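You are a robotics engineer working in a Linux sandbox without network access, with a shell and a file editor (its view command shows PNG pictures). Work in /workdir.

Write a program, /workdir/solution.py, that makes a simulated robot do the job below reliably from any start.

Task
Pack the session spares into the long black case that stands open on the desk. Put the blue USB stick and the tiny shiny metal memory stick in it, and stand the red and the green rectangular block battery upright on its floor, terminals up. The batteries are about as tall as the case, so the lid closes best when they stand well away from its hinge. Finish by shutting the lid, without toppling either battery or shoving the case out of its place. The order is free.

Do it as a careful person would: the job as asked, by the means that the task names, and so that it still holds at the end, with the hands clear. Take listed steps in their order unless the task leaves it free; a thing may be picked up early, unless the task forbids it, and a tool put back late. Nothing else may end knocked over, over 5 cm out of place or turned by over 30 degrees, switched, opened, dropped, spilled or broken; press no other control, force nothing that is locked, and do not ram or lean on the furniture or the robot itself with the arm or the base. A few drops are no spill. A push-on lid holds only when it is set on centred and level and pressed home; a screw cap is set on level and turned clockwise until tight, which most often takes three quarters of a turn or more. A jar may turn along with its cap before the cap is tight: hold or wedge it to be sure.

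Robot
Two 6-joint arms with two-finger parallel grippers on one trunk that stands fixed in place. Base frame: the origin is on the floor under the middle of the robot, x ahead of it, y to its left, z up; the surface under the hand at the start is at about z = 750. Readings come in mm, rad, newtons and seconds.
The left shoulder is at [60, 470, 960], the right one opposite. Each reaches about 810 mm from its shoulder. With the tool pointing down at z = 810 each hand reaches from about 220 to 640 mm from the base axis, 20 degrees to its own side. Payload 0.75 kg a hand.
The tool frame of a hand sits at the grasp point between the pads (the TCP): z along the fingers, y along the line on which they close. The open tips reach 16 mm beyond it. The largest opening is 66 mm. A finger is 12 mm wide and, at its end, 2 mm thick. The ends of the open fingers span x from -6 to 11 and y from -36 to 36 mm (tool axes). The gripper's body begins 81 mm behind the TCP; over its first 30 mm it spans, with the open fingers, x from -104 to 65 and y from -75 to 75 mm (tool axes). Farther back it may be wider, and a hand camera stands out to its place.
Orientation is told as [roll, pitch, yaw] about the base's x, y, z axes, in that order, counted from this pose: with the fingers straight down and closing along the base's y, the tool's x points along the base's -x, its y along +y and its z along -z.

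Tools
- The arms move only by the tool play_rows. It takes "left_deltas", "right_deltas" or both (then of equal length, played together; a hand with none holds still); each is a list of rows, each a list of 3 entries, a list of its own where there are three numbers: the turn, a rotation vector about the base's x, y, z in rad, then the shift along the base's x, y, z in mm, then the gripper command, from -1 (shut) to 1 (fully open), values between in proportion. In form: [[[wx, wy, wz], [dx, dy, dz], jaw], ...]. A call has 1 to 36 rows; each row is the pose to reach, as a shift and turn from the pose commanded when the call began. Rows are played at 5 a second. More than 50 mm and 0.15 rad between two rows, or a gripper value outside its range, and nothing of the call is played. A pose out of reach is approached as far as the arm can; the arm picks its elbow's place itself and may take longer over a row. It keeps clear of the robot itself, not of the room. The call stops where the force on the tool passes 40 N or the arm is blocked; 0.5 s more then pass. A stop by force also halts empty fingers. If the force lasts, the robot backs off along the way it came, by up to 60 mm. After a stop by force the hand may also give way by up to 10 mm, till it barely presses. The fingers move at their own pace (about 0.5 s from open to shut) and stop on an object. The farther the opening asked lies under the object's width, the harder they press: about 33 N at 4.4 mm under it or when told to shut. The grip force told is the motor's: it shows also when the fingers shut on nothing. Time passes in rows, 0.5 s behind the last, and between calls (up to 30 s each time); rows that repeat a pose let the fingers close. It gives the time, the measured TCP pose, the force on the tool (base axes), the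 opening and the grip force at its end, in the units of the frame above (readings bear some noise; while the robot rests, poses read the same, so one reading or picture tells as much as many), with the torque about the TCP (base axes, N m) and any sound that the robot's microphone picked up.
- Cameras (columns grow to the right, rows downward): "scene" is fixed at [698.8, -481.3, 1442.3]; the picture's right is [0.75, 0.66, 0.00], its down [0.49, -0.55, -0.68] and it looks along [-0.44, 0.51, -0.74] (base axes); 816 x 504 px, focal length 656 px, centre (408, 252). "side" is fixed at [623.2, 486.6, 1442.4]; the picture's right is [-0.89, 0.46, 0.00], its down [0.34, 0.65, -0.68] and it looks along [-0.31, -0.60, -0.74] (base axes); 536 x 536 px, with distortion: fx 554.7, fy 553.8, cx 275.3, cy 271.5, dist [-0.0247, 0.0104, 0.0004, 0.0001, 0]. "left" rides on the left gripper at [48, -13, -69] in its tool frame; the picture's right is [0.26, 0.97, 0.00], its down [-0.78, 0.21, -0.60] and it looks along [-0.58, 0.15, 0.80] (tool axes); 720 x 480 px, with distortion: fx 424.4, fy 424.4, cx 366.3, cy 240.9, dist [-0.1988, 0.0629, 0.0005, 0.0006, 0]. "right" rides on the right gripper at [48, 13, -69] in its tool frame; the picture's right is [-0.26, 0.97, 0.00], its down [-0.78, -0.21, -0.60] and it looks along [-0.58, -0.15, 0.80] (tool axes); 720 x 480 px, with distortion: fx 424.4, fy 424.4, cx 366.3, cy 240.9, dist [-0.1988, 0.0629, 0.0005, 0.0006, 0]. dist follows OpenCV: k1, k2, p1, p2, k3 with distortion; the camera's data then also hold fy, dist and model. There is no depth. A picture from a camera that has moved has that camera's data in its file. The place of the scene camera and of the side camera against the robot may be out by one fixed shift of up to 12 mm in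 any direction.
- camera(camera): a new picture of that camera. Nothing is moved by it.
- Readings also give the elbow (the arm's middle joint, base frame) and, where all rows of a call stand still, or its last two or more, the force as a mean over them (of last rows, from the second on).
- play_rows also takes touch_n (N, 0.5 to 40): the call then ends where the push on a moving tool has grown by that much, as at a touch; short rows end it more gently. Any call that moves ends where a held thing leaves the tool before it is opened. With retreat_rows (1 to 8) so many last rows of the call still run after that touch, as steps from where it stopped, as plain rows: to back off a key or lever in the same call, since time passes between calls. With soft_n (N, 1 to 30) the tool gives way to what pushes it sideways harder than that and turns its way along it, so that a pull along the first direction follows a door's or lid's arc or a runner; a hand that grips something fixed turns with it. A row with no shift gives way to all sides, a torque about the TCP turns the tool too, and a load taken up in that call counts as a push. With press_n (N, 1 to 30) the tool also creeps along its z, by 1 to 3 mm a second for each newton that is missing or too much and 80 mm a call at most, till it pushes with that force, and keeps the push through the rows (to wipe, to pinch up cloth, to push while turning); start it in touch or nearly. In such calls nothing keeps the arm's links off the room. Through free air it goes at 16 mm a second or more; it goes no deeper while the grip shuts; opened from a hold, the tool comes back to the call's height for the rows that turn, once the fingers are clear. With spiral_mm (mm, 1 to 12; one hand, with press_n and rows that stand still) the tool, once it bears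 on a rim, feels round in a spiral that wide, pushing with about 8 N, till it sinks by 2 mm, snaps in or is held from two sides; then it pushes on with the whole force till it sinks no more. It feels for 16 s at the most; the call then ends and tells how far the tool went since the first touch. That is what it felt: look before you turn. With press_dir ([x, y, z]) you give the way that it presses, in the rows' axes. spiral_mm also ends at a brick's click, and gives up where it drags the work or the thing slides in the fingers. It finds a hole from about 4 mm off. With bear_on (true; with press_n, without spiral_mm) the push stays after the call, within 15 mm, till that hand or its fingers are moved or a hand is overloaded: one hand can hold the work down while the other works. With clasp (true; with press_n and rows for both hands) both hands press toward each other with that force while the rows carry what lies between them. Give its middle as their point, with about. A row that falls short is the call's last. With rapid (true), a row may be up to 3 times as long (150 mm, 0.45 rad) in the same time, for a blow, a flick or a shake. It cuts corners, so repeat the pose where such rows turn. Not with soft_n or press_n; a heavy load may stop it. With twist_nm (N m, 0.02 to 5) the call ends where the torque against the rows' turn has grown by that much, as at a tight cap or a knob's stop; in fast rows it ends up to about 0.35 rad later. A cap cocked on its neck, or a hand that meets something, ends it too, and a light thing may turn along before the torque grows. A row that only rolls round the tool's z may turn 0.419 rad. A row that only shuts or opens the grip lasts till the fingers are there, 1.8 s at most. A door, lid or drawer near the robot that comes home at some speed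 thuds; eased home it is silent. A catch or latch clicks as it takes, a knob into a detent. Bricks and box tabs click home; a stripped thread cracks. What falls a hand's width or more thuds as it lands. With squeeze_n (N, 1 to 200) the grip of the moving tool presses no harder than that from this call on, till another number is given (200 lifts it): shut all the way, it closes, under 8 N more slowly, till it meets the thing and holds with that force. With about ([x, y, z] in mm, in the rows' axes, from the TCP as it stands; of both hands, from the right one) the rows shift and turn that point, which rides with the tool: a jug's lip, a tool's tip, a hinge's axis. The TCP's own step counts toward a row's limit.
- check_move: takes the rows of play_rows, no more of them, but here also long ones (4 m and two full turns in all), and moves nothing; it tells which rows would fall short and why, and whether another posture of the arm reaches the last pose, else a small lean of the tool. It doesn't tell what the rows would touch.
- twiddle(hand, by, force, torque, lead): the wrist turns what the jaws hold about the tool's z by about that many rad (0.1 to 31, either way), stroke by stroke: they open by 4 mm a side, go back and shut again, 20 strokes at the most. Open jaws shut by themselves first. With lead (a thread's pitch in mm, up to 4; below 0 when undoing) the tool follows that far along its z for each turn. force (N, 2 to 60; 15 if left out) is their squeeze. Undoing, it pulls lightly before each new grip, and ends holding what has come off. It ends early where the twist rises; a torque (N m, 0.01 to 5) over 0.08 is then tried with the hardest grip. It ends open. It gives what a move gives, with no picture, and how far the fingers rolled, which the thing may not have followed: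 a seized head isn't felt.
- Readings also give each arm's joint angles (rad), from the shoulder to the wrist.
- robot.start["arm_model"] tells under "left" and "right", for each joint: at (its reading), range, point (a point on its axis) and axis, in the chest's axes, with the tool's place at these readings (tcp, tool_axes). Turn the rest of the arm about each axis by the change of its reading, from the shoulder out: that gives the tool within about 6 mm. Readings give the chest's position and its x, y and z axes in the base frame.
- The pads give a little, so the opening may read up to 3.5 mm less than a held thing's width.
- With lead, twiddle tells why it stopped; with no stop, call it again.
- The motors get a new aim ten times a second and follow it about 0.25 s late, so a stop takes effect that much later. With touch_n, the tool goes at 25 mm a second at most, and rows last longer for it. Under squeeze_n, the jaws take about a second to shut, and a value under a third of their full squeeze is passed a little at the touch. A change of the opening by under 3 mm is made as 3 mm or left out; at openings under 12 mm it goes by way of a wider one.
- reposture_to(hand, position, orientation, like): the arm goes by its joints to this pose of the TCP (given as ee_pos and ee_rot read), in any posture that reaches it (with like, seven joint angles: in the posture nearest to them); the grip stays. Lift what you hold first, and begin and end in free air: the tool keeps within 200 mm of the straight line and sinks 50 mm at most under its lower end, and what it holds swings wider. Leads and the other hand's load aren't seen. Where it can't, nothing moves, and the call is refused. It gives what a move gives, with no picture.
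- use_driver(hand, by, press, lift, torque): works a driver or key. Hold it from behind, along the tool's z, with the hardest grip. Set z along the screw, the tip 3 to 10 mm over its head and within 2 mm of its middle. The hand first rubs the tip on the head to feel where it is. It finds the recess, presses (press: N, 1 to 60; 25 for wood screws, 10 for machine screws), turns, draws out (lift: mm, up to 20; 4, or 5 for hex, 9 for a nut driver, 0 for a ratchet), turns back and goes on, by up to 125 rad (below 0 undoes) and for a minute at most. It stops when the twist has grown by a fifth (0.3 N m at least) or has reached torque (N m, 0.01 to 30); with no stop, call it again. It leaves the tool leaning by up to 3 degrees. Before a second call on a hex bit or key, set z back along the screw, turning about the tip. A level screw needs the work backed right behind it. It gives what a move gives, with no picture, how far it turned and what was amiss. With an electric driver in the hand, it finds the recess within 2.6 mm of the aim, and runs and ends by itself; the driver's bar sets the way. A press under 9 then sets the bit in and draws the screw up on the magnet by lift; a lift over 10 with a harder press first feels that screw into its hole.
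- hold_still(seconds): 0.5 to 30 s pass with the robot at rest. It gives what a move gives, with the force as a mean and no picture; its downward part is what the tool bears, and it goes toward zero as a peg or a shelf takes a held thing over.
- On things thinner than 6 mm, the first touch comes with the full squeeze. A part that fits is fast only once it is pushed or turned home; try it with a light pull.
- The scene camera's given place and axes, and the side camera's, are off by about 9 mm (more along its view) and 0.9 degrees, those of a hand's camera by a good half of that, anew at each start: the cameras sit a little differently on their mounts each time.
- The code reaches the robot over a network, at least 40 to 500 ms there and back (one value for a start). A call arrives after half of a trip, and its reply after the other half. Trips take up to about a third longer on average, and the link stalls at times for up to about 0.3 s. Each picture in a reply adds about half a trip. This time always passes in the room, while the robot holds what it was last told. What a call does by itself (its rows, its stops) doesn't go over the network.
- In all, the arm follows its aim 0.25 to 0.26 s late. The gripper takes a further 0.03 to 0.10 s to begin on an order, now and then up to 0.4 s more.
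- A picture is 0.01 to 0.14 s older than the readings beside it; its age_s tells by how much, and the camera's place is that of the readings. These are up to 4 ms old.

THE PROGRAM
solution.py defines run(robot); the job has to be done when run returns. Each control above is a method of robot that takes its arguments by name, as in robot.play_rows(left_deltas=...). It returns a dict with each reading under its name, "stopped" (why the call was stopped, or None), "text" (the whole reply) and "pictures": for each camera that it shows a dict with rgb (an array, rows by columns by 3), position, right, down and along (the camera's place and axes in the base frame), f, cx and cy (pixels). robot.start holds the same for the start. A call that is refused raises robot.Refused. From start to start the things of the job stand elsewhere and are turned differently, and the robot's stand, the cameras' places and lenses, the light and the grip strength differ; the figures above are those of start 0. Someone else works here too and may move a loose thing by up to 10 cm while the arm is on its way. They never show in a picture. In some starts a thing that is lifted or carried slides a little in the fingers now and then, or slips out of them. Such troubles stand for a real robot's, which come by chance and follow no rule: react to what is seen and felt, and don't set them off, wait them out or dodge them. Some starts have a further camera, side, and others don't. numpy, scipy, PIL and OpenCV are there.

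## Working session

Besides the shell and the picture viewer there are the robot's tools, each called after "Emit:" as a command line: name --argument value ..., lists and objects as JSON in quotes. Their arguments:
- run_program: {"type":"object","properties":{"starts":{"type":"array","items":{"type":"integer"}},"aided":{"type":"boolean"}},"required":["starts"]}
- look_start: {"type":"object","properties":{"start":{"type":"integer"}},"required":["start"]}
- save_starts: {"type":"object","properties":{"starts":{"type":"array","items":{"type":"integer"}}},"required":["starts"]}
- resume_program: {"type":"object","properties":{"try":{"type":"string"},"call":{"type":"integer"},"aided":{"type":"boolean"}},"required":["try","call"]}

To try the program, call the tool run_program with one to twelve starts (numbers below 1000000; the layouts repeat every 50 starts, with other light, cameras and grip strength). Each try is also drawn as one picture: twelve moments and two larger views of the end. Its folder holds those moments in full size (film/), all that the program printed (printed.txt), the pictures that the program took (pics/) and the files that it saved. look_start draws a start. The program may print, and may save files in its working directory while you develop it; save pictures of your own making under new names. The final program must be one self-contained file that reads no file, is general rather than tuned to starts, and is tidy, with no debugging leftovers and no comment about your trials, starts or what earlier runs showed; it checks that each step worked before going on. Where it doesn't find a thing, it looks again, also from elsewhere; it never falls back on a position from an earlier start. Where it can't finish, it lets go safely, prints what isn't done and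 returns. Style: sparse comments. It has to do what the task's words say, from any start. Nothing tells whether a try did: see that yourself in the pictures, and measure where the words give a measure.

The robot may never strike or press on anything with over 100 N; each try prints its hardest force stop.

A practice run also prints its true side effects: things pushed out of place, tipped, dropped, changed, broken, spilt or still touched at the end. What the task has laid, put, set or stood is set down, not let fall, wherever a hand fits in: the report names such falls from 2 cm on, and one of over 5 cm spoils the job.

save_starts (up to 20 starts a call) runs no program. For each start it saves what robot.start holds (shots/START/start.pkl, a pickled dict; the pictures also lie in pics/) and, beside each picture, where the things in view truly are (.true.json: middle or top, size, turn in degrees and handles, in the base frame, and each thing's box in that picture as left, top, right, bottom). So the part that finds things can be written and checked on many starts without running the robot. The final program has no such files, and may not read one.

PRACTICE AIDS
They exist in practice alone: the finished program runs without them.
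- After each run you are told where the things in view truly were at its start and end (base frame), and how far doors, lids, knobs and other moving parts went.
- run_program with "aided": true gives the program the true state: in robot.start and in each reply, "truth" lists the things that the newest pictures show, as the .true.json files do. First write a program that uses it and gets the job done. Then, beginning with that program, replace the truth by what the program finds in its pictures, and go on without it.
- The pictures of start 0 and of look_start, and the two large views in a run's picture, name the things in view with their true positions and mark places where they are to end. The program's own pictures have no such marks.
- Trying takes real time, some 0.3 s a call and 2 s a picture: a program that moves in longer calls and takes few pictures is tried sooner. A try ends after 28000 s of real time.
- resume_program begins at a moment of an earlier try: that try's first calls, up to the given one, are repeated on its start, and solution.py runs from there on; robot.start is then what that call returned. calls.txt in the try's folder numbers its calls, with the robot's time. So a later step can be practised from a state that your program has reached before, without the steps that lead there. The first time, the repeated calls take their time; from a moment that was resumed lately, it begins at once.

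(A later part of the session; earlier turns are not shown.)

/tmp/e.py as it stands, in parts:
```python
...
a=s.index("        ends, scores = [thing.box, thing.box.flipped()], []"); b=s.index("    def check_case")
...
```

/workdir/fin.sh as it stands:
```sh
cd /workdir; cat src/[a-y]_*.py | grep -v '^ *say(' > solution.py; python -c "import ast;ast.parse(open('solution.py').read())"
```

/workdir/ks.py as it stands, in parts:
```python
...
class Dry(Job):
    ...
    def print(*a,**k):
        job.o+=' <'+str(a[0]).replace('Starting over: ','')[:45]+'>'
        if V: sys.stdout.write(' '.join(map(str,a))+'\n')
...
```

```bash
cd /workdir && cat src/f_job.py
```

```text
MOST_TRIES, MOST_TROUBLES = 12, 14
AWKWARD = 3.5


class Job:
    """The steps of the job, each with its checks, and the way back in after one went wrong."""

    def __init__(self, robot):
        self.rig = Rig(robot)
        self.scene = Scene(self.rig)
        self.arms = list(self.rig.arms.values())
        self.grasp = self.lid_holder = None
        self.shut = False

    def carries(self, arm):
        return bool(self.grasp) and self.grasp.arm is arm

    def go(self, arm, goal):
        if self.carries(arm):
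            slid = self.grasp.load.moved(np.eye(3), SLIDE * UP)
            space, gap, step = Space(self.scene, arm, self.grasp.thing, slid), self.rig.gap(arm), 20
        else:
            space, gap, step = Space(self.scene, arm), max(arm.opening, self.rig.gap(arm)), 28
        self.rig.move({arm: space.route(self.rig.joints(arm), goal, gap)}, step)

    def park(self, arm):
        """Move a hand out of the way; with a load, it waits low over the desk."""
        goal = self.rig.rest(arm)
        if self.carries(arm):
            landing = set_down(self.scene, self.grasp, *desk_spots(self.scene, arm, self.grasp.posture))
            goal = landing[1][0] if landing else goal
        if np.abs(self.rig.joints(arm) - goal).max() > 0.15:
            self.go(arm, goal)

    def look(self, *names):
        views = [self.rig.look(name) for name in names]
        for view in views:
            self.scene.mask_robot(view)
            self.scene.mask_case(view)
        return views

    def look_at(self, points, side=UP):
        views = []
        for point in points:
            found = vantage(self.scene, point, side)
            if found:
                arm, q = found
                self.park(self.rig.other(arm))
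                self.go(arm, q)
                if arm.opening < WIDEST:
                    self.rig.grip(arm, WIDEST, 1)
                views += self.look(arm.name)
        return views

    def explore(self):
        """Find the case, the things and the clutter anew; what isn't seen well is looked for from nearer by."""
        scene, views = self.scene, self.rig.survey()
        scene.caution = 1.0
        for view in views:
            scene.mask_robot(view)
        if scene.lid_handled and scene.lid_down(views):
            scene.case = scene.case.opened(0)
            raise Trouble("the lid has fallen shut")
        scene.find_case(views)
        for view in views:
            scene.mask_case(view)
        loose = [thing for thing in scene.things if not thing.packed]
        for thing in loose:
            thing.box = scene.search(thing, views)
        scene.map_clutter(views)
        for spots in ([[-10, 45], [-10, -45]], [[110, 70], [110, -70], [-55, 130], [-55, -130]],
                      [[0, 330], [170, 330], [0, -330], [170, -330]]):
            missing = [thing for thing in loose if not thing.box and thing.tries < MOST_TRIES]
            if missing:
                views += self.look_at(scene.case.point(np.insert(spots, 2, FLOOR + 5, 1)))
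            for thing in missing:
                thing.box = scene.search(thing, views)
        for thing in loose:
            if thing.box and (thing.toppled() or scene.case.holds(thing.box.centre)):
                views += self.look_at([thing.box.centre])
                thing.box = scene.search(thing, views)
            thing.doubtful = thing.tumbled = thing.tumbled or bool(thing.box) and thing.toppled()
        lead = sum((2 * thing.standing - 1) * scene.case.local(thing.box.centre)[1] for thing in loose if thing.box)
        scene.battery_side = scene.battery_side or (1 if lead >= 0 else -1)

    def find_terminals(self, thing):
        """Look at the ends of a battery, and turn its block so that its z points to the terminals."""
        ends = []
        for thing.box in (thing.box, thing.box.flipped()):
            axis, score = thing.box.R[:, 2], 1
            for view in self.look_at([thing.box.centre + 22 * axis] if axis[2] > -0.5 else [], unit(axis + 0.4 * UP)):
                quality, box = self.scene.refit(thing, [view])
                thing.box = box if quality > SURE else thing.box
                score = roughness(view, thing.box)
            ends.append((score, thing.box))
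        say("ends", [end[0] for end in ends])
        thing.box = max(ends, key=lambda end: end[0])[1]
        # the ends of one that lies are seen at a slant, so it is checked again once it stands
        thing.doubtful = abs(axis[2]) < 0.5

    def check_case(self):
        if self.scene.case_moved(self.look(*self.rig.fixed)):
            self.scene.tolerance *= 1.5
            raise Trouble("the case is not where it was")

    def confirm(self, thing, arm, within):
        """A thing's block as the hand's camera sees it; a faint sight only tells that it is still there."""
        quality, box = self.scene.refit(thing, self.look(arm.name))
        shift = np.linalg.norm(box.centre - thing.box.centre) if box else np.inf
        say("confirm", thing.name, quality, shift)
        if quality > SURE and shift < within:
            return box
        if quality <= SURE and (quality > 0.45 * SURE and shift < 7 or thing.tries > 2):
            return thing.box
        raise Trouble(f"{thing.name} is not where it was")

    def plan(self, thing, arm, target, lid_angle=None):
        """The cheapest grasp by which an arm brings a thing to a target, as (cost, grasp); None if there is none."""
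        best = None
        for grasp in islice(grasps(self.scene, arm, thing, lid_angle), 40):
            if best and grasp.cost + 1 > best[0]:
                break
            landing = set_down(self.scene, grasp, *target)
            if landing and (not best or grasp.cost + landing[0] < best[0]):
                best = grasp.cost + landing[0], grasp
        return best

    def choose(self, thing):
        """A grasp, its target, and whether the lid must be held out of the way. The desk serves as a halfway stop."""
        scene = self.scene
        for posture, scene.caution in product([None] + thing.postures, (1.0, 0.4)):
            options = []
            for arm in self.arms:
                target = berths(scene, thing) if posture is None else desk_spots(scene, arm, posture)
                plan = self.plan(thing, arm, target)
                options += [(*plan, target, False)] if plan else []
                if (not plan or plan[1].cost > 2.5) and not scene.case.holds(thing.box.centre):
                    plan = self.plan(thing, arm, target, LID_LOW)
                    options += [(plan[0] + 2, plan[1], target, True)] if plan else []
            say("choose", thing.name, posture is None, scene.caution, [(o[0], o[1].cost, o[1].arm.name, o[3]) for o in options])
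            if options:
                return min(options, key=lambda option: option[0])[1:]
        thing.tries += 5
        raise Trouble(f"{thing.name} is out of reach")

    def swing_lid(self, arm, angle, let_go):
        rig, scene = self.rig, self.scene
        self.park(rig.other(arm))
        start, end = (a + LID_PLAY * (a == LID_LOW) for a in (scene.case.angle, angle))
        sweep = lid_sweep(scene, arm, start, end)
        if not sweep:
            raise Trouble("the lid is out of reach")
        path = sweep[1]
        if not self.lid_holder:
            arm.opening = ASTRIDE
            self.go(arm, path[0])
            rig.settle(arm, path[0], 1.5)
            self.check_case()
            rig.move({arm: path[1:4]}, 10)
        self.lid_holder, scene.lid_handled = arm, True
        rig.move({arm: path[4:-3]}, 8)
        scene.case = scene.case.opened(angle)
        if let_go:
            rig.move({arm: path[-3:]}, 5)
            self.lid_holder = None

    def drag_out(self, thing):
        """Draw a stick that can't be pinched well where it lies to the open desk; tells whether that was tried."""
        rig, scene = self.rig, self.scene
        ways = list(product(self.arms, (None, LID_LOW)))
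        if any(grasp.cost < AWKWARD for arm, lid in ways for grasp in islice(grasps(scene, arm, thing, lid), 1)):
            return False
        for scene.caution in (1.0, 0.4):
            options = [(way[0] + 2 * bool(lid), arm, lid) for arm, lid in ways if (way := drag(scene, arm, thing, lid))]
            say("drag", [(o[0], o[1].name, o[2]) for o in options])
            if options:
                break
        else:
            return False
        _, arm, lower = min(options, key=lambda option: option[0])
        if lower:
            self.swing_lid(rig.other(arm), LID_LOW, False)
        arm.opening = ASTRIDE
        for within in (15, 4):
            if not (found := drag(scene, arm, thing, None)):
                raise Trouble(f"{thing.name} is out of reach")
            path = found[1]
            self.go(arm, path[0])
            thing.box = self.confirm(thing, arm, within)
        rig.grip(arm, 1, 2)
        rig.move({arm: path[1:3]}, 8)
        rig.settle(arm, path[2])
        p = arm.chain(path[3:-2])[1]
        say("above", rig.pose(arm)[1] - p[0], rig.reading[arm.name + "_contact_force"], rig.pose(arm)[0][:, 2])
        rig.move({arm: np.vstack([[path[3]] * 8, path[4:-2]])}, 8, True, press_n=4, press_dir=[0, 0, -1])
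        say("dragged", rig.pose(arm)[1] - p[-1], rig.reading[arm.name + "_contact_force"])
        rig.move({arm: path[-2:]}, 8)
        thing.box = thing.box.moved(np.eye(3), p[-1] - p[0])
        return True

    def pick(self, grasp, target):
        rig, arm, thing = self.rig, grasp.arm, grasp.thing
        arm.opening = max(grasp.opening, 45)
        self.go(arm, grasp.path[0])
        thing.box = self.confirm(thing, arm, 15)
        for self.scene.caution in (self.scene.caution, 0.3):
            if plan := self.plan(thing, arm, target):
                break
        else:
            raise Trouble(f"{thing.name} is out of reach")
        grasp = plan[1]
        arm.opening = grasp.opening
        self.go(arm, grasp.path[0])
        rig.move({arm: grasp.path[1:3]}, 10)
        self.confirm(thing, arm, 4)
        R, p = arm.chain(grasp.path[-1])[:2]
        above = arm.solve(R, p + (0 if thing.standing else 6) * UP)
        rig.move({arm: np.vstack([grasp.path[3:-1], above])}, 8)
        rig.settle(arm, above, 1.5)
        for depth in () if thing.standing else range(4):
            rig.move({arm: arm.solve(R, p - depth * UP)}, 5, True)
            if rig.push(arm) > 8:
                break
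        say("at grasp", rig.pose(arm)[1] - arm.chain(grasp.path[-1])[1], grasp.cost, grasp.opening)
        rig.grip(arm, 0, 5)
        say("gap", rig.gap(arm), grasp.width)
        if not -4.5 < rig.gap(arm) - grasp.width < 0.25 * grasp.width:
            raise Trouble(f"{thing.name} was missed")
        grasp.load = grasp.load.moved(np.eye(3), (p - rig.pose(arm)[1]) @ R * [1, 0, 1])
        self.grasp, thing.box = grasp, None
        rig.move({arm: grasp.path[::-1]}, 10)

    def put(self, target):
        rig, scene, grasp = self.rig, self.scene, self.grasp
        arm, thing = grasp.arm, grasp.thing
        self.park(rig.other(arm))
        landing = set_down(scene, grasp, *target)
        if not landing:
            raise Trouble(f"there is no room for {thing.name}")
        path = landing[1]
        R, p = arm.chain(path[-1])[:2]
        box = thing.settled(grasp.load.moved(R, p), target[0][0, 2])
        self.go(arm, path[0])
        rig.settle(arm, path[0], 1.5)
        if scene.case.holds(box.centre):
            self.check_case()
        rig.move({arm: np.vstack([path[1:-1], arm.solve(R, p - UP)])}, 8, True)
        # the joints may stick short of the floor, and a thing that has slid in the fingers touches down early
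        if 2.5 < rig.pose(arm)[1][2] - p[2] < 10:
            rig.move({arm: arm.solve(R, p - 6 * UP)}, 8, True)
        short = rig.pose(arm)[1][2] - p[2]
        say("down", rig.pose(arm)[1] - p, rig.reading[arm.name + "_contact_force"], landing[0], rig.gap(arm))
        if rig.gap(arm) < EMPTY:
            raise Trouble(f"{thing.name} has slipped out")
        if short > SLIDE + 8:
            raise Trouble(f"{thing.name} came down on something")
        if short > 10:
            rig.move({arm: arm.solve(R, p + (short - 4) * UP)}, 8, True)
        rig.grip(arm, max(grasp.width, rig.gap(arm)) + LOOSE, 4)
        self.grasp, thing.box, thing.packed = None, box, scene.case.holds(box.centre)
        say("put", scene.case.local(box.centre))
        rig.move({arm: path[-2::-1]}, 10)
        self.park(arm)

    def pack(self, thing):
        if thing.doubtful:
            self.find_terminals(thing)
        for arm in self.arms:
            self.park(arm)
        on_desk = not self.scene.case.holds(thing.box.centre)
        if on_desk and not thing.standing and thing.tries < 5 and self.drag_out(thing):
            self.back_off()
            self.explore()
            return
        grasp, target, lower = self.choose(thing)
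        helper = self.rig.other(grasp.arm)
        if lower:
            self.swing_lid(helper, LID_LOW, False)
        self.pick(grasp, target)
        if lower:
            self.swing_lid(helper, LID_OPEN, True)
        self.put(target)
        self.scene.caution = 1.0

    def inspect(self):
        """Check that the batteries stand in the case with their terminals up."""
        for thing in self.scene.things:
            if thing.packed and thing.standing:
                top = thing.box.centre + 10 * UP
                sides = (self.look_at([top], unit(UP + [-0.2, lean, 0])) for lean in (0, 0.7, -0.7))
                thing.packed = any(self.scene.terminals(thing, thing.box, views) > SURE for views in sides)
                if not thing.packed:
                    thing.tumbled = True
                    raise Trouble(f"{thing.name} does not stand where it was put")

    def shut_lid(self):
        """Lower the lid, feel with a light touch that it is down, and see that it has not stayed up."""
        rig, scene = self.rig, self.scene
        for arm in self.arms:
            self.park(arm)
        sweeps = {arm: lid_sweep(scene, arm, scene.case.angle, LID_LOW + LID_PLAY) for arm in self.arms}
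        arm = min(sweeps, key=lambda arm: sweeps[arm][0] if sweeps[arm] else np.inf)
        self.swing_lid(arm, LID_LOW, True)
        scene.case = scene.case.opened(0)
        R, p = rig.pose(arm)
        tip = lowest(R, tips(ASTRIDE))
        spot = np.r_[p[:2], RIM + 3 - tip] + scene.case.R @ [0, -55 * arm.side, 0]
        rig.move({arm: arm.solve(R, np.array([[*p[:2], spot[2] + 22], spot + 22 * UP, spot]))}, 8, True)
        ajar = rig.pose(arm)[1][2] + tip - (RIM + 6)
        say("ajar", ajar, rig.reading[arm.name + "_contact_force"])
        rig.move({arm: arm.solve(R, spot + 35 * UP)}, 10)
        self.park(arm)
        if not scene.lid_down(self.look(*HANDS, *rig.fixed)):
            scene.case = scene.case.opened(LID_OPEN)
            raise Trouble("the lid has stayed up")
        self.shut = ajar < 8

    def back_off(self):
        """Take the hands out from wherever a step broke off, leave the lid open and set down what is held."""
        rig = self.rig
        if self.grasp and rig.gap(self.grasp.arm) < EMPTY:
            self.grasp = None
        for arm in self.arms:
            if arm.opening == 0 and not self.carries(arm):
                rig.grip(arm, min(rig.gap(arm) + 12, WIDEST), 2)
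            R, p = rig.pose(arm)
            hemmed_in = Space(self.scene, arm).room(rig.joints(arm), rig.gap(arm)) < 15
            if arm is not self.lid_holder and (self.carries(arm) or hemmed_in):
                path = straight(arm, R, p, -50 * R[:, 2])[::-1]
                rig.move({arm: path[np.isfinite(path).all(1)]}, 10)
        if self.lid_holder:
            self.swing_lid(self.lid_holder, LID_OPEN, True)
        if self.grasp:
            self.put(desk_spots(self.scene, self.grasp.arm, self.grasp.posture))
        for arm in self.arms:
            self.park(arm)
            arm.opening = WIDEST

    def pack_all(self):
        """Sticks go in first, then the batteries; of each pair the one that is nearer to a shoulder."""
        def turn_of_thing(thing):
            return thing.standing, min(np.linalg.norm(thing.box.centre - arm.shoulder) for arm in self.arms)

        while waiting := [thing for thing in self.scene.things if not thing.packed and thing.tries < MOST_TRIES]:
            if not any(thing.box for thing in waiting):
                waiting[0].tries += 6
                raise Trouble(f"{waiting[0].name} was not found")
            thing = min((thing for thing in waiting if thing.box), key=turn_of_thing)
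            thing.tries += 1
            self.pack(thing)

    def work(self):
        for troubles in range(MOST_TROUBLES + 1):
            try:
                if troubles and self.scene.case:
                    self.back_off()
                if troubles < MOST_TROUBLES and not (self.scene.case and self.scene.case.angle == 0):
                    self.explore()
                    self.pack_all()
                    self.inspect()
                    self.shut_lid()
                break
            except (Trouble, ValueError) as trouble:
                print(f"Starting over: {trouble}")
                say("TROUBLE", trouble)
        for thing in self.scene.things:
            if not thing.packed:
                print(f"Not done: {thing.name} is not packed.")
        if not self.shut:
            print("Not done: the lid is not shut.")


def run(robot):
    Job(robot).work()
```

```bash
cd /workdir && sh fin.sh && grep -n "say" solution.py; awk 'length>120' solution.py; wc -l solution.py; cp solution.py final_v3.py; python - <<'E'
import ast,collections
src=open('/workdir/solution.py').read()
t=ast.parse(src)
names=collections.Counter()
for n in ast.walk(t):
    if isinstance(n,ast.Name) and isinstance(n.ctx,ast.Load): names[n.id]+=1
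    if isinstance(n,ast.Attribute) and isinstance(n.ctx,ast.Load): names[n.attr]+=1
for n in ast.walk(t):
    if isinstance(n,(ast.FunctionDef,ast.ClassDef)) and not names[n.name] and not n.name.startswith('__'): print('unused def',n.name)
    if isinstance(n,ast.Name) and isinstance(n.ctx,ast.Store) and not names[n.id] and n.id!='_': print('unused name',n.id,n.lineno)
    if isinstance(n,ast.Attribute) and isinstance(n.ctx,ast.Store) and not names[n.attr]: print('unused attr',n.attr,n.lineno)
for f in ast.walk(t):
    if isinstance(f,ast.FunctionDef):
        st={n.id for n in ast.walk(f) if isinstance(n,ast.Name) and isinstance(n.ctx,ast.Store)}|{a.arg for a in f.args.args}
        ld={n.id for n in ast.walk(f) if isinstance(n,ast.Name) and isinstance(n.ctx,ast.Load)}
        u=st-ld-{'_','self'}
        if u: print(f.name,u)
E
```

```text
1689 solution.py
unused def run
unused attr doubt 423
unused attr doubt 475
```

Emit:
run_program --starts '[208,209,210,211,212,213,214,215,216,217,218,219]'

```text
start 208: the program ran to its end; ended at 323 s after 128 calls; force stops 0; side effects: none; picture: runs/035_start208/film.png
truly, at the start (base frame, mm): usb stick middle [357.0, -188.0, 754.0], turned 39.0 degrees; microphone case inside top [380.0, 0.0, 755.0], turned -90.0 degrees; memory stick middle [391.0, -259.0, 752.0], turned -45.0 degrees; block battery middle [431.0, 197.0, 774.0], turned 113.0 degrees; block battery middle [527.0, 93.0, 774.0], turned 80.0 degrees; microphone case lid middle [455.0, 0.0, 848.0], turned to 115.0 degrees (shut 0.0, open 115.0); microphone case middle [380.0, 0.0, 776.0], turned -90.0 degrees; percussion shaker middle [615.0, 185.0, 805.0], turned -90.0 degrees; touch stylus middle [590.0, 49.0, 754.0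], turned -85.0 degrees; cassette middle [605.0, 290.0, 755.0], turned -96.0 degrees; screen cleaning pad middle [685.0, 70.0, 764.0], turned -98.0 degrees
truly, at the end (base frame, mm): microphone case lid middle [380.0, 3.0, 806.0], turned to 1.1 degrees (shut 0.0, open 115.0); microfibre cloth middle [470.0, -549.0, 753.0], its own corners [[305.0, -380.0, 753.0], [303.0, -703.0, 754.0], [626.0, -711.0, 753.0], [628.0, -388.0, 755.0]], 100% lying open; cassette middle [605.0, 290.0, 755.0], turned -96.0 degrees; cassette middle [620.0, 420.0, 755.0], turned -86.0 degrees; mug middle [625.0, 570.0, 797.0], turned 50.0 degrees; percussion shaker middle [615.0, 185.0, 805.0], turned -90.0 degrees; microphone case middle [382.0, 3.0, 776.0], turned -89.0 degrees; tape stop key middle [722.0, 376.0, 795.0], slid to -0.0 (shut 0.0, open 4.0); rechargeable battery middle [700.0, 300.0, 761.0], turned 0.0 degrees; green patch lead middle [699.0, -266.0, 771.0]; headphone lead middle [724.0, -352.0, 786.0]; rechargeable battery middle [700.0, 268.0, 761.0], turned 0.0 degrees
truly, parts that move: microphone case lid turns from 0 (shut) to 115 (open) degrees: 115 at the start, 1.1 to 115 on the way, 1.1 at the end; tape stop key slides from 0 (shut) to 4 (open) mm: -0 at the start, -0 to -0 on the way, -0 at the end

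start 209: the program ran to its end; ended at 254 s after 113 calls; force stops 0; side effects: none; picture: runs/035_start209/film.png
truly, at the start (base frame, mm): usb stick middle [450.0, -164.0, 754.0], turned -74.0 degrees; microphone case inside top [380.0, 0.0, 755.0], turned -90.0 degrees; memory stick middle [403.0, -251.0, 752.0], turned 76.0 degrees; block battery middle [363.0, 219.0, 774.0], turned 147.0 degrees; block battery middle [542.0, 179.0, 774.0], turned -52.0 degrees; microphone case lid middle [455.0, 0.0, 848.0], turned to 115.0 degrees (shut 0.0, open 115.0); microphone case middle [380.0, 0.0, 776.0], turned -90.0 degrees; percussion shaker middle [615.0, 185.0, 805.0], turned -90.0 degrees; touch stylus middle [590.0, 49.0, 754.0], turned -85.0 degrees; cassette middle [605.0, 290.0, 755.0], turned -96.0 degrees; screen cleaning pad middle [685.0, 70.0, 764.0], turned -98.0 degrees
truly, at the end (base frame, mm): microphone case lid middle [378.0, 1.0, 806.0], turned to 1.0 degrees (shut 0.0, open 115.0); microfibre cloth middle [470.0, -549.0, 753.0], its own corners [[305.0, -380.0, 753.0], [303.0, -703.0, 754.0], [626.0, -711.0, 753.0], [628.0, -388.0, 755.0]], 100% lying open; cassette middle [605.0, 290.0, 755.0], turned -96.0 degrees; cassette middle [620.0, 420.0, 755.0], turned -86.0 degrees; percussion shaker middle [615.0, 185.0, 805.0], turned -90.0 degrees; mug middle [625.0, 570.0, 797.0], turned 50.0 degrees; microphone case middle [380.0, 1.0, 776.0], turned -90.0 degrees; tape stop key middle [722.0, 376.0, 795.0], slid to -0.0 (shut 0.0, open 4.0); rechargeable battery middle [700.0, 300.0, 761.0], turned 0.0 degrees; tape play key middle [722.0, 420.0, 795.0], slid to -0.0 (shut 0.0, open 4.0); lid middle [630.0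, 690.0, 960.0], turned -90.0 degrees; green patch lead middle [699.0, -266.0, 771.0]; rechargeable battery middle [700.0, 268.0, 761.0], turned 0.0 degrees; tape rewind key middle [722.0, 464.0, 795.0], slid to -0.0 (shut 0.0, open 4.0)
truly, parts that move: microphone case lid turns from 0 (shut) to 115 (open) degrees: 115 at the start, 1 to 115 on the way, 1 at the end; tape stop key slides from 0 (shut) to 4 (open) mm: -0 at the start, -0 to -0 on the way, -0 at the end; tape play key slides from 0 (shut) to 4 (open) mm: -0 at the start, -0 to -0 on the way, -0 at the end; tape rewind key slides from 0 (shut) to 4 (open) mm: -0 at the start, -0 to -0 on the way, -0 at the end

start 210: the program ran to its end; ended at 257 s after 114 calls; force stops 0; side effects: none; picture: runs/035_start210/film.png
truly, at the start (base frame, mm): usb stick middle [431.0, -199.0, 754.0], turned -8.0 degrees; microphone case inside top [480.0, -50.0, 755.0], turned -90.0 degrees; memory stick middle [468.0, -259.0, 752.0], turned -17.0 degrees; block battery middle [455.0, 126.0, 774.0], turned 26.0 degrees; block battery middle [597.0, 183.0, 774.0], turned 43.0 degrees; microphone case lid middle [555.0, -50.0, 848.0], turned to 115.0 degrees (shut 0.0, open 115.0); microphone case middle [480.0, -50.0, 776.0], turned -90.0 degrees; percussion shaker middle [715.0, 135.0, 805.0], turned -90.0 degrees; touch stylus middle [690.0, 0.0, 754.0], turned -85.0 degrees
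truly, at the end (base frame, mm): microphone case lid middle [479.0, -49.0, 806.0], turned to 1.3 degrees (shut 0.0, open 115.0); microfibre cloth middle [571.0, -599.0, 753.0], its own corners [[405.0, -429.0, 753.0], [403.0, -753.0, 754.0], [726.0, -761.0, 753.0], [728.0, -438.0, 755.0]], 100% lying open; microphone case middle [480.0, -49.0, 776.0], turned -90.0 degrees
truly, parts that move: microphone case lid turns from 0 (shut) to 115 (open) degrees: 115 at the start, 1.3 to 115 on the way, 1.3 at the end

start 211: the program ran to its end; ended at 323 s after 127 calls; force stops 0; side effects: none; picture: runs/035_start211/film.png
truly, at the start (base frame, mm): usb stick middle [574.0, -227.0, 754.0], turned -159.0 degrees; microphone case inside top [430.0, 0.0, 755.0], turned -90.0 degrees; memory stick middle [408.0, -135.0, 752.0], turned 18.0 degrees; block battery middle [462.0, 145.0, 774.0], turned -151.0 degrees; block battery middle [585.0, 99.0, 774.0], turned -76.0 degrees; microphone case lid middle [505.0, 0.0, 848.0], turned to 115.0 degrees (shut 0.0, open 115.0); microphone case middle [430.0, 0.0, 776.0], turned -90.0 degrees; percussion shaker middle [665.0, 185.0, 805.0], turned -90.0 degrees; touch stylus middle [640.0, 49.0, 754.0], turned -85.0 degrees
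truly, at the end (base frame, mm): microphone case lid middle [430.0, 2.0, 806.0], turned to 1.0 degrees (shut 0.0, open 115.0); microfibre cloth middle [520.0, -549.0, 753.0], its own corners [[355.0, -380.0, 753.0], [353.0, -703.0, 754.0], [676.0, -711.0, 753.0], [678.0, -388.0, 755.0]], 100% lying open; cassette middle [655.0, 290.0, 755.0], turned -96.0 degrees; cassette middle [670.0, 420.0, 755.0], turned -86.0 degrees; mug middle [675.0, 570.0, 797.0], turned 50.0 degrees; percussion shaker middle [665.0, 185.0, 805.0], turned -90.0 degrees; microphone case middle [432.0, 2.0, 776.0], turned -89.0 degrees
truly, parts that move: microphone case lid turns from 0 (shut) to 115 (open) degrees: 115 at the start, 1 to 115 on the way, 1 at the end

start 212: the program ran to its end; ended at 381 s after 172 calls; force stops 1, the hardest at 40 N; side effects: none; picture: runs/035_start212/film.png
truly, at the start (base frame, mm): usb stick middle [427.0, -337.0, 754.0], turned 169.0 degrees; microphone case inside top [480.0, -50.0, 755.0], turned -90.0 degrees; memory stick middle [597.0, -203.0, 752.0], turned 122.0 degrees; block battery middle [463.0, 179.0, 774.0], turned -10.0 degrees; block battery middle [522.0, 145.0, 774.0], turned -171.0 degrees; microphone case lid middle [555.0, -50.0, 848.0], turned to 115.0 degrees (shut 0.0, open 115.0); microphone case middle [480.0, -50.0, 776.0], turned -90.0 degrees; percussion shaker middle [715.0, 135.0, 805.0], turned -90.0 degrees
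truly, at the end (base frame, mm): microphone case lid middle [478.0, -51.0, 806.0], turned to 1.2 degrees (shut 0.0, open 115.0); microfibre cloth middle [571.0, -599.0, 753.0], its own corners [[405.0, -429.0, 753.0], [403.0, -753.0, 754.0], [726.0, -761.0, 753.0], [728.0, -438.0, 755.0]], 100% lying open; microphone case middle [480.0, -51.0, 776.0], turned -90.0 degrees
truly, parts that move: microphone case lid turns from 0 (shut) to 115 (open) degrees: 115 at the start, 1.1 to 115 on the way, 1.2 at the end
Starting over: the memory stick is not where it was
Starting over: stopped in row 3 (left hand): the force on the tool passed its limit at 40 N (the readings are from after the stop); the commanded pose is now the measured one

start 213: the program ran to its end; ended at 300 s after 133 calls; force stops 0; side effects: none; picture: runs/035_start213/film.png
truly, at the start (base frame, mm): usb stick middle [385.0, -244.0, 754.0], turned 114.0 degrees; microphone case inside top [430.0, 0.0, 755.0], turned -90.0 degrees; memory stick middle [533.0, -59.0, 752.0], turned -102.0 degrees; block battery middle [420.0, 219.0, 774.0], turned 11.0 degrees; block battery middle [510.0, 239.0, 774.0], turned 129.0 degrees; microphone case lid middle [505.0, 0.0, 848.0], turned to 115.0 degrees (shut 0.0, open 115.0); microphone case middle [430.0, 0.0, 776.0], turned -90.0 degrees; touch stylus middle [640.0, 50.0, 754.0], turned -85.0 degrees
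truly, at the end (base frame, mm): microphone case lid middle [429.0, -1.0, 806.0], turned to 1.0 degrees (shut 0.0, open 115.0); microfibre cloth middle [521.0, -549.0, 753.0], its own corners [[355.0, -379.0, 753.0], [353.0, -703.0, 754.0], [676.0, -711.0, 753.0], [678.0, -388.0, 755.0]], 100% lying open; cassette middle [655.0, 290.0, 755.0], turned -96.0 degrees; cassette middle [670.0, 420.0, 755.0], turned -86.0 degrees; mug middle [675.0, 570.0, 797.0], turned 50.0 degrees; percussion shaker middle [665.0, 185.0, 805.0], turned -90.0 degrees; microphone case middle [431.0, -1.0, 776.0], turned -90.0 degrees
truly, parts that move: microphone case lid turns from 0 (shut) to 115 (open) degrees: 115 at the start, 1 to 115 on the way, 1 at the end

start 214: the program ran to its end; ended at 420 s after 188 calls; force stops 0; side effects: none; picture: runs/035_start214/film.png
truly, at the start (base frame, mm): usb stick middle [328.0, -167.0, 754.0], turned 93.0 degrees; microphone case inside top [380.0, 0.0, 755.0], turned -90.0 degrees; memory stick middle [555.0, -306.0, 752.0], turned 111.0 degrees; block battery middle [315.0, 158.0, 774.0], turned -170.0 degrees; block battery middle [468.0, 144.0, 774.0], turned -65.0 degrees; microphone case lid middle [455.0, 0.0, 848.0], turned to 115.0 degrees (shut 0.0, open 115.0); microphone case middle [380.0, 0.0, 776.0], turned -90.0 degrees; percussion shaker middle [615.0, 185.0, 805.0], turned -90.0 degrees; touch stylus middle [590.0, 50.0, 754.0], turned -85.0 degrees; cassette middle [605.0, 290.0, 755.0], turned -96.0 degrees; yellow patch lead middle [680.0, -164.0, 769.0]
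truly, at the end (base frame, mm): microphone case lid middle [381.0, 7.0, 806.0], turned to 1.1 degrees (shut 0.0, open 115.0); microfibre cloth middle [471.0, -549.0, 753.0], its own corners [[305.0, -379.0, 753.0], [303.0, -703.0, 754.0], [626.0, -711.0, 753.0], [628.0, -388.0, 755.0]], 100% lying open; cassette middle [605.0, 290.0, 755.0], turned -96.0 degrees; cassette middle [620.0, 420.0, 755.0], turned -86.0 degrees; mug middle [625.0, 570.0, 797.0], turned 50.0 degrees; percussion shaker middle [615.0, 185.0, 805.0], turned -90.0 degrees; microphone case middle [383.0, 7.0, 776.0], turned -90.0 degrees; tape stop key middle [722.0, 376.0, 795.0], slid to -0.0 (shut 0.0, open 4.0); rechargeable battery middle [700.0, 301.0, 761.0], turned 0.0 degrees; rechargeable battery middle [700.0, 269.0, 761.0], turned 0.0 degrees; battery tray middle [700.0, 270.0, 758.0], turned -90.0 degrees
truly, parts that move: microphone case lid turns from 0 (shut) to 115 (open) degrees: 115 at the start, 1 to 115 on the way, 1.1 at the end; tape rewind key slides from 0 (shut) to 4 (open) mm: -0 at the start, -0 to -0 on the way, -0 at the end; tape play key slides from 0 (shut) to 4 (open) mm: -0 at the start, -0 to -0 on the way, -0 at the end; tape stop key slides from 0 (shut) to 4 (open) mm: -0 at the start, -0 to -0 on the way, -0 at the end
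Starting over: the USB stick is not where it was
Starting over: stopped in row 9 (right hand): the held thing left the tool; the commanded pose is now the measured one

start 215: the program ran to its end; ended at 247 s after 113 calls; force stops 0; side effects: none; picture: runs/035_start215/film.png
truly, at the start (base frame, mm): usb stick middle [399.0, -157.0, 754.0], turned 78.0 degrees; microphone case inside top [380.0, 0.0, 755.0], turned -90.0 degrees; memory stick middle [463.0, -271.0, 752.0], turned -9.0 degrees; block battery middle [365.0, 228.0, 774.0], turned 42.0 degrees; block battery middle [457.0, 209.0, 774.0], turned -141.0 degrees; microphone case lid middle [455.0, 0.0, 848.0], turned to 115.0 degrees (shut 0.0, open 115.0); microphone case middle [380.0, 0.0, 776.0], turned -90.0 degrees; percussion shaker middle [615.0, 185.0, 805.0], turned -90.0 degrees; touch stylus middle [590.0, 50.0, 754.0], turned -85.0 degrees; cassette middle [605.0, 290.0, 755.0], turned -96.0 degrees; screen cleaning pad middle [685.0, 70.0, 764.0], turned -98.0 degrees
truly, at the end (base frame, mm): microphone case lid middle [378.0, 1.0, 806.0], turned to 1.1 degrees (shut 0.0, open 115.0); microfibre cloth middle [471.0, -549.0, 753.0], its own corners [[305.0, -379.0, 753.0], [303.0, -703.0, 754.0], [626.0, -711.0, 753.0], [628.0, -388.0, 755.0]], 100% lying open; cassette middle [605.0, 290.0, 755.0], turned -96.0 degrees; cassette middle [620.0, 420.0, 755.0], turned -86.0 degrees; mug middle [625.0, 570.0, 797.0], turned 50.0 degrees; percussion shaker middle [615.0, 185.0, 805.0], turned -90.0 degrees; microphone case middle [380.0, 1.0, 776.0], turned -90.0 degrees; green patch lead middle [699.0, -266.0, 771.0]; lid middle [630.0, 690.0,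 960.0], turned -90.0 degrees; headphone lead middle [724.0, -352.0, 786.0]; tape stop key middle [722.0, 376.0, 795.0], slid to -0.0 (shut 0.0, open 4.0); tape play key middle [722.0, 420.0, 795.0], slid to -0.0 (shut 0.0, open 4.0); rechargeable battery middle [700.0, 301.0, 761.0], turned 0.0 degrees
truly, parts that move: microphone case lid turns from 0 (shut) to 115 (open) degrees: 115 at the start, 1 to 115 on the way, 1.1 at the end; tape stop key slides from 0 (shut) to 4 (open) mm: -0 at the start, -0 to -0 on the way, -0 at the end; tape play key slides from 0 (shut) to 4 (open) mm: -0 at the start, -0 to -0 on the way, -0 at the end

start 216: the program ran to its end; ended at 261 s after 117 calls; force stops 0; side effects: none; picture: runs/035_start216/film.png
truly, at the start (base frame, mm): usb stick middle [374.0, -219.0, 754.0], turned 159.0 degrees; microphone case inside top [380.0, 0.0, 755.0], turned -90.0 degrees; memory stick middle [486.0, -132.0, 752.0], turned -56.0 degrees; block battery middle [376.0, 171.0, 774.0], turned 101.0 degrees; block battery middle [454.0, 221.0, 774.0], turned 165.0 degrees; microphone case lid middle [455.0, 0.0, 848.0], turned to 115.0 degrees (shut 0.0, open 115.0); microphone case middle [380.0, 0.0, 776.0], turned -90.0 degrees; percussion shaker middle [615.0, 185.0, 805.0], turned -90.0 degrees; touch stylus middle [590.0, 49.0, 754.0], turned -85.0 degrees; cassette middle [605.0, 290.0, 755.0], turned -96.0 degrees
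truly, at the end (base frame, mm): microphone case lid middle [379.0, -2.0, 806.0], turned to 1.1 degrees (shut 0.0, open 115.0); microfibre cloth middle [470.0, -549.0, 753.0], its own corners [[305.0, -380.0, 753.0], [303.0, -703.0, 754.0], [626.0, -711.0, 753.0], [628.0, -388.0, 755.0]], 100% lying open; cassette middle [605.0, 290.0, 755.0], turned -96.0 degrees; cassette middle [620.0, 420.0, 755.0], turned -86.0 degrees; percussion shaker middle [615.0, 185.0, 805.0], turned -90.0 degrees; mug middle [625.0, 570.0, 797.0], turned 50.0 degrees; tape stop key middle [722.0, 376.0, 795.0], slid to -0.0 (shut 0.0, open 4.0); microphone case middle [381.0, -2.0, 776.0], turned -90.0 degrees; tape play key middle [722.0, 420.0, 795.0], slid to -0.0 (shut 0.0, open 4.0); rechargeable battery middle [700.0, 300.0, 761.0], turned 0.0 degrees; tape rewind key middle [722.0, 464.0, 795.0], slid to -0.0 (shut 0.0, open 4.0); rechargeable battery middle [700.0, 268.0, 761.0], turned 0.0 degrees; green patch lead middle [699.0, -266.0, 771.0]; battery tray middle [700.0, 270.0, 758.0], turned -90.0 degrees
truly, parts that move: microphone case lid turns from 0 (shut) to 115 (open) degrees: 115 at the start, 1 to 115 on the way, 1.1 at the end; tape stop key slides from 0 (shut) to 4 (open) mm: -0 at the start, -0 to -0 on the way, -0 at the end; tape play key slides from 0 (shut) to 4 (open) mm: -0 at the start, -0 to -0 on the way, -0 at the end; tape rewind key slides from 0 (shut) to 4 (open) mm: -0 at the start, -0 to -0 on the way, -0 at the end

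start 217: the program ran to its end; ended at 315 s after 129 calls; force stops 0; side effects: none; picture: runs/035_start217/film.png
truly, at the start (base frame, mm): usb stick middle [448.0, -189.0, 754.0], turned 65.0 degrees; microphone case inside top [430.0, 0.0, 755.0], turned -90.0 degrees; memory stick middle [557.0, -167.0, 752.0], turned -132.0 degrees; block battery middle [387.0, 170.0, 774.0], turned -32.0 degrees; block battery middle [526.0, 135.0, 774.0], turned 34.0 degrees; microphone case lid middle [505.0, 0.0, 848.0], turned to 115.0 degrees (shut 0.0, open 115.0); microphone case middle [430.0, 0.0, 776.0], turned -90.0 degrees; yellow patch lead middle [730.0, -164.0, 769.0]; touch stylus middle [640.0, 50.0, 754.0], turned -85.0 degrees; red patch lead middle [738.0, -87.0, 769.0]
truly, at the end (base frame, mm): microphone case lid middle [430.0, 5.0, 806.0], turned to 1.1 degrees (shut 0.0, open 115.0); microfibre cloth middle [521.0, -549.0, 753.0], its own corners [[355.0, -379.0, 753.0], [353.0, -703.0, 754.0], [676.0, -711.0, 753.0], [678.0, -388.0, 755.0]], 100% lying open; cassette middle [655.0, 290.0, 755.0], turned -96.0 degrees; cassette middle [670.0, 420.0, 755.0], turned -86.0 degrees; percussion shaker middle [665.0, 185.0, 805.0], turned -90.0 degrees; mug middle [675.0, 570.0, 797.0], turned 50.0 degrees; microphone case middle [432.0, 5.0, 776.0], turned -90.0 degrees
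truly, parts that move: microphone case lid turns from 0 (shut) to 115 (open) degrees: 115 at the start, 1 to 115 on the way, 1.1 at the end

start 218: the program ran to its end; ended at 377 s after 144 calls; force stops 0; side effects: none; picture: runs/035_start218/film.png
truly, at the start (base frame, mm): usb stick middle [599.0, -126.0, 754.0], turned -164.0 degrees; microphone case inside top [480.0, 0.0, 755.0], turned -90.0 degrees; memory stick middle [580.0, -188.0, 752.0], turned -103.0 degrees; block battery middle [414.0, 223.0, 774.0], turned 68.0 degrees; block battery middle [531.0, 183.0, 774.0], turned -81.0 degrees; microphone case lid middle [555.0, 0.0, 848.0], turned to 115.0 degrees (shut 0.0, open 115.0); microphone case middle [480.0, 0.0, 776.0], turned -90.0 degrees; caps lock key middle [525.0, -931.0, 759.0], slid to -0.0 (shut 0.0, open 2.0); microfibre cloth middle [570.0, -549.0, 753.0], its own corners [[405.0, -380.0, 753.0], [403.0, -703.0, 754.0], [726.0, -711.0, 753.0], [728.0, -388.0, 755.0]], 100% lying open; tab key middle [544.0, -929.0, 760.0], slid to -0.0 (shut 0.0, open 2.0); accent key middle [562.0, -925.0, 761.0], slid to -0.0 (shut 0.0, open 2.0); x key middle [506.0, -985.0, 759.0], slid to -0.0 (shut 0.0, open 2.0); one key middle [562.0, -943.0, 761.0], slid to -0.0 (shut 0.0, open 2.0); escape key middle [581.0, -929.0, 761.0], slid to -0.0 (shut 0.0, open 2.0); d key middle [525.0, -994.0, 759.0], slid to -0.0 (shut 0.0, open 2.0); f one key middle [581.0, -953.0, 761.0], slid to -0.0 (shut 0.0, open 2.0)
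truly, at the end (base frame, mm): microphone case lid middle [480.0, -6.0, 806.0], turned to 1.1 degrees (shut 0.0, open 115.0); microfibre cloth middle [570.0, -549.0, 753.0], its own corners [[405.0, -380.0, 753.0], [403.0, -703.0, 754.0], [726.0, -711.0, 753.0], [728.0, -388.0, 755.0]], 100% lying open; cassette middle [705.0, 290.0, 755.0], turned -96.0 degrees
truly, parts that move: microphone case lid turns from 0 (shut) to 115 (open) degrees: 115 at the start, 1 to 115 on the way, 1.1 at the end; caps lock key slides from 0 (shut) to 2 (open) mm: -0 at the start, -0 to -0 on the way, -0 at the end; tab key slides from 0 (shut) to 2 (open) mm: -0 at the start, -0 to -0 on the way, -0 at the end; accent key slides from 0 (shut) to 2 (open) mm: -0 at the start, -0 to -0 on the way, -0 at the end; x key slides from 0 (shut) to 2 (open) mm: -0 at the start, -0 to -0 on the way, -0 at the end; one key slides from 0 (shut) to 2 (open) mm: -0 at the start, -0 to -0 on the way, -0 at the end; escape key slides from 0 (shut) to 2 (open) mm: -0 at the start, -0 to -0 on the way, -0 at the end; d key slides from 0 (shut) to 2 (open) mm: -0 at the start, -0 to -0 on the way, -0 at the end

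start 219: the program ran to its end; ended at 249 s after 119 calls; force stops 0; side effects: none; picture: runs/035_start219/film.png
truly, at the start (base frame, mm): usb stick middle [377.0, -220.0, 754.0], turned -36.0 degrees; microphone case inside top [430.0, 0.0, 755.0], turned -90.0 degrees; memory stick middle [594.0, -279.0, 752.0], turned 125.0 degrees; block battery middle [408.0, 206.0, 774.0], turned -163.0 degrees; block battery middle [557.0, 164.0, 774.0], turned 47.0 degrees; microphone case lid middle [505.0, 0.0, 848.0], turned to 115.0 degrees (shut 0.0, open 115.0); microphone case middle [430.0, 0.0, 776.0], turned -90.0 degrees; percussion shaker middle [665.0, 185.0, 805.0], turned -90.0 degrees; touch stylus middle [640.0, 50.0, 754.0], turned -85.0 degrees
truly, at the end (base frame, mm): microphone case lid middle [428.0, -4.0, 806.0], turned to 1.3 degrees (shut 0.0, open 115.0); microfibre cloth middle [521.0, -549.0, 753.0], its own corners [[355.0, -379.0, 753.0], [353.0, -703.0, 754.0], [676.0, -711.0, 753.0], [678.0, -388.0, 755.0]], 100% lying open; cassette middle [655.0, 290.0, 755.0], turned -96.0 degrees; percussion shaker middle [665.0, 185.0, 805.0], turned -90.0 degrees; mug middle [675.0, 570.0, 797.0], turned 50.0 degrees; microphone case middle [429.0, -4.0, 776.0], turned -90.0 degrees
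truly, parts that move: microphone case lid turns from 0 (shut) to 115 (open) degrees: 115 at the start, 1.2 to 115 on the way, 1.3 at the end; second bay spring contact slides from 0 (shut) to 3 (open) mm: -0 at the start, -0 to -0 on the way, -0 at the end
```

```bash
cd /workdir && python chk.py 035 && ls runs/035_start212 && cat runs/035_start212/calls.txt | cut -c1-200 | sed -n 1,180p | grep -n -i -E "stop|force" | head; cat runs/035_start214/printed.txt
```

```text
calls.txt
film
film.png
pics
printed.txt
solution.py
Starting over: the USB stick is not where it was
Starting over: stopped in row 9 (right hand): the held thing left the tool; the commanded pose is now the measured one
```

View /workdir/dev/m.png

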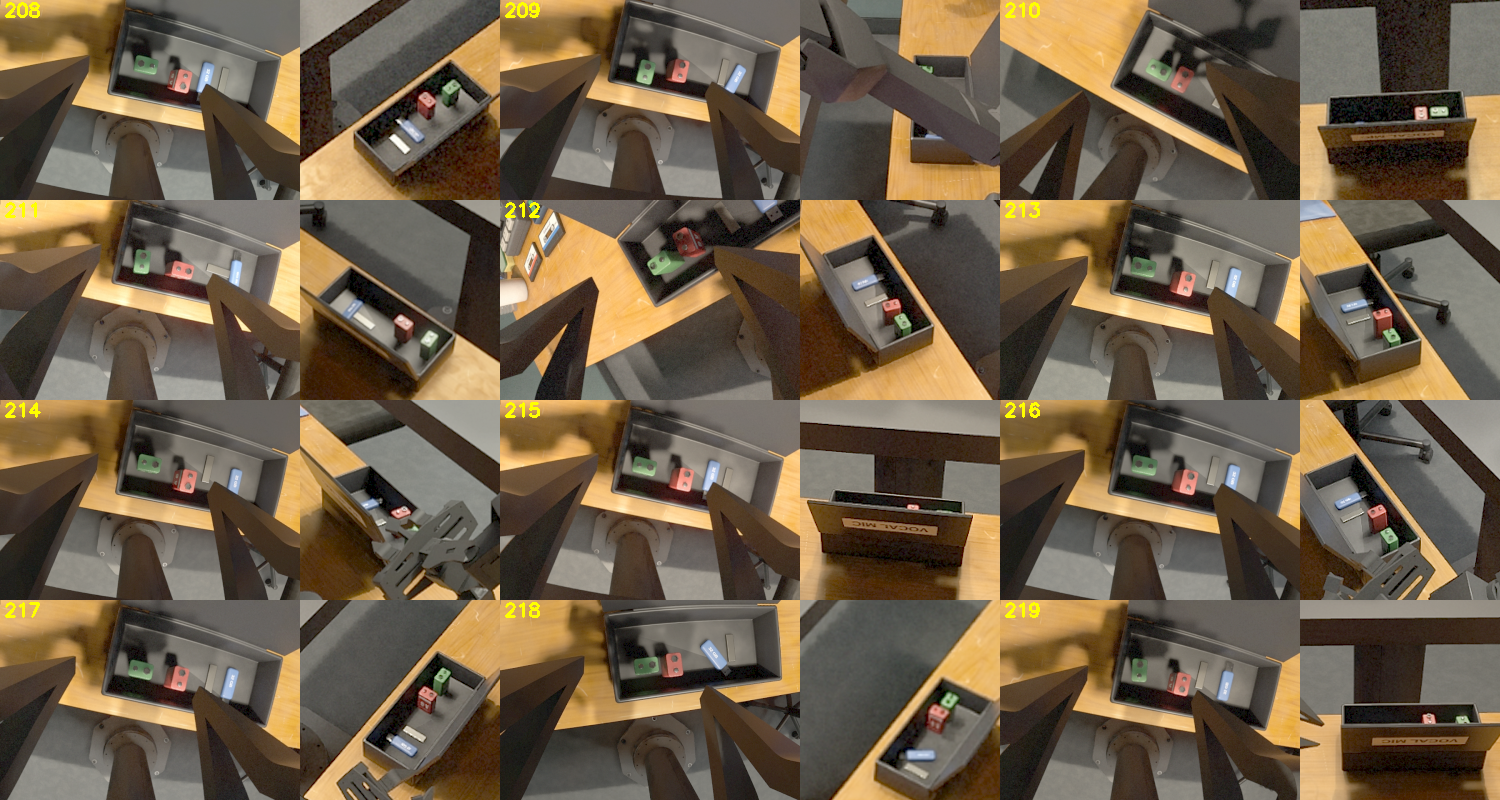

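```bash
cd /workdir && cat runs/035_start212/calls.txt | cut -c1-170 | sed -n 95,172p; ls runs/035_start212/pics | tr '\n' ' '
```

```text
95 220.7 s camera
96 224.5 s play_rows
97 226.2 s play_rows
98 226.3 s camera
99 228.8 s play_rows
100 229.8 s play_rows
101 230.8 s play_rows
102 231.9 s play_rows
103 234.3 s play_rows
104 237.4 s play_rows
105 242.2 s play_rows
106 243.6 s play_rows
107 245.6 s play_rows
108 250.5 s play_rows
109 251.5 s play_rows
110 255.3 s play_rows
111 256.4 s play_rows
112 259.1 s play_rows
113 262.1 s play_rows
114 265.1 s play_rows
115 267.6 s play_rows
116 267.7 s camera
117 268.3 s camera
118 272.4 s play_rows
119 272.5 s camera
120 273.2 s camera
121 275.7 s play_rows
122 275.8 s camera
123 276.4 s camera
124 279.9 s play_rows
125 280.0 s camera
126 280.6 s camera
127 285.4 s play_rows
128 285.6 s camera
129 286.2 s camera
130 286.8 s camera
131 287.1 s camera
132 295.3 s play_rows
133 295.4 s camera
134 298.2 s play_rows
135 299.9 s play_rows
136 300.0 s camera
137 302.6 s play_rows
138 303.6 s play_rows
139 304.6 s play_rows
140 305.7 s play_rows
141 307.9 s play_rows
142 310.9 s play_rows
143 315.8 s play_rows
144 317.1 s play_rows
145 318.3 s play_rows
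146 318.4 s camera
147 318.6 s camera
148 322.0 s play_rows
149 323.0 s play_rows
150 325.1 s play_rows
151 328.1 s play_rows
152 331.9 s play_rows
153 337.8 s play_rows
154 338.0 s camera
155 340.8 s play_rows
156 340.9 s camera
157 346.0 s play_rows
158 352.1 s play_rows
159 353.1 s play_rows
160 353.2 s camera
161 353.4 s camera
162 355.6 s play_rows
163 363.5 s play_rows
164 367.1 s play_rows
165 370.0 s play_rows
166 373.4 s play_rows
167 375.1 s play_rows
168 378.7 s play_rows
169 378.8 s camera
170 379.6 s camera
171 380.3 s camera
172 380.5 s camera
000_left.json 000_left.png 000_right.json 000_right.png 000_scene.json 000_scene.png 000_side.json 000_side.png 002_left.json 002_left.png 003_right.json 003_right.png 006_left.json 006_left.png 007_right.json 007_right.png 009_left.json 009_left.png 010_right.json 010_right.png 013_left.json 013_left.png 014_right.json 014_right.png 016_left.json 016_left.png 018_right.json 018_right.png 019_scene.json 019_scene.png 020_side.json 020_side.png 023_right.json 023_right.png 026_right.json 026_right.png 040_scene.json 040_scene.png 041_side.json 041_side.png 050_right.json 050_right.png 054_left.json 054_left.png 055_right.json 055_right.png 058_left.json 058_left.png 059_right.json 059_right.png 061_left.json 061_left.png 062_right.json 062_right.png 065_left.json 065_left.png 066_right.json 066_right.png 068_left.json 068_left.png 069_right.json 069_right.png 070_scene.json 070_scene.png 071_side.json 071_side.png 074_right.json 074_right.png 078_right.json 078_right.png 089_scene.json 089_scene.png 090_side.json 090_side.png 097_left.json 097_left.png 101_left.json 101_left.png 108_scene.json 108_scene.png 109_side.json 109_side.png 116_left.json 116_left.png 120_left.json 120_left.png 141_left.json 141_left.png 142_right.json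 142_right.png 144_left.json 144_left.png 145_right.json 145_right.png 147_left.json 147_left.png 148_right.json 148_right.png 151_left.json 151_left.png 152_right.json 152_right.png 154_left.json 154_left.png 155_right.json 155_right.png 156_scene.json 156_scene.png 157_side.json 157_side.png 159_left.json 159_left.png 162_left.json 162_left.png 173_scene.json 173_scene.png 174_side.json 174_side.png 182_right.json 182_right.png 184_right.json 184_right.png 188_scene.json 188_scene.png 189_side.json 189_side.png 198_left.json 198_left.png 199_right.json 199_right.png 200_scene.json 200_scene.png 201_side.json 201_side.png 
```

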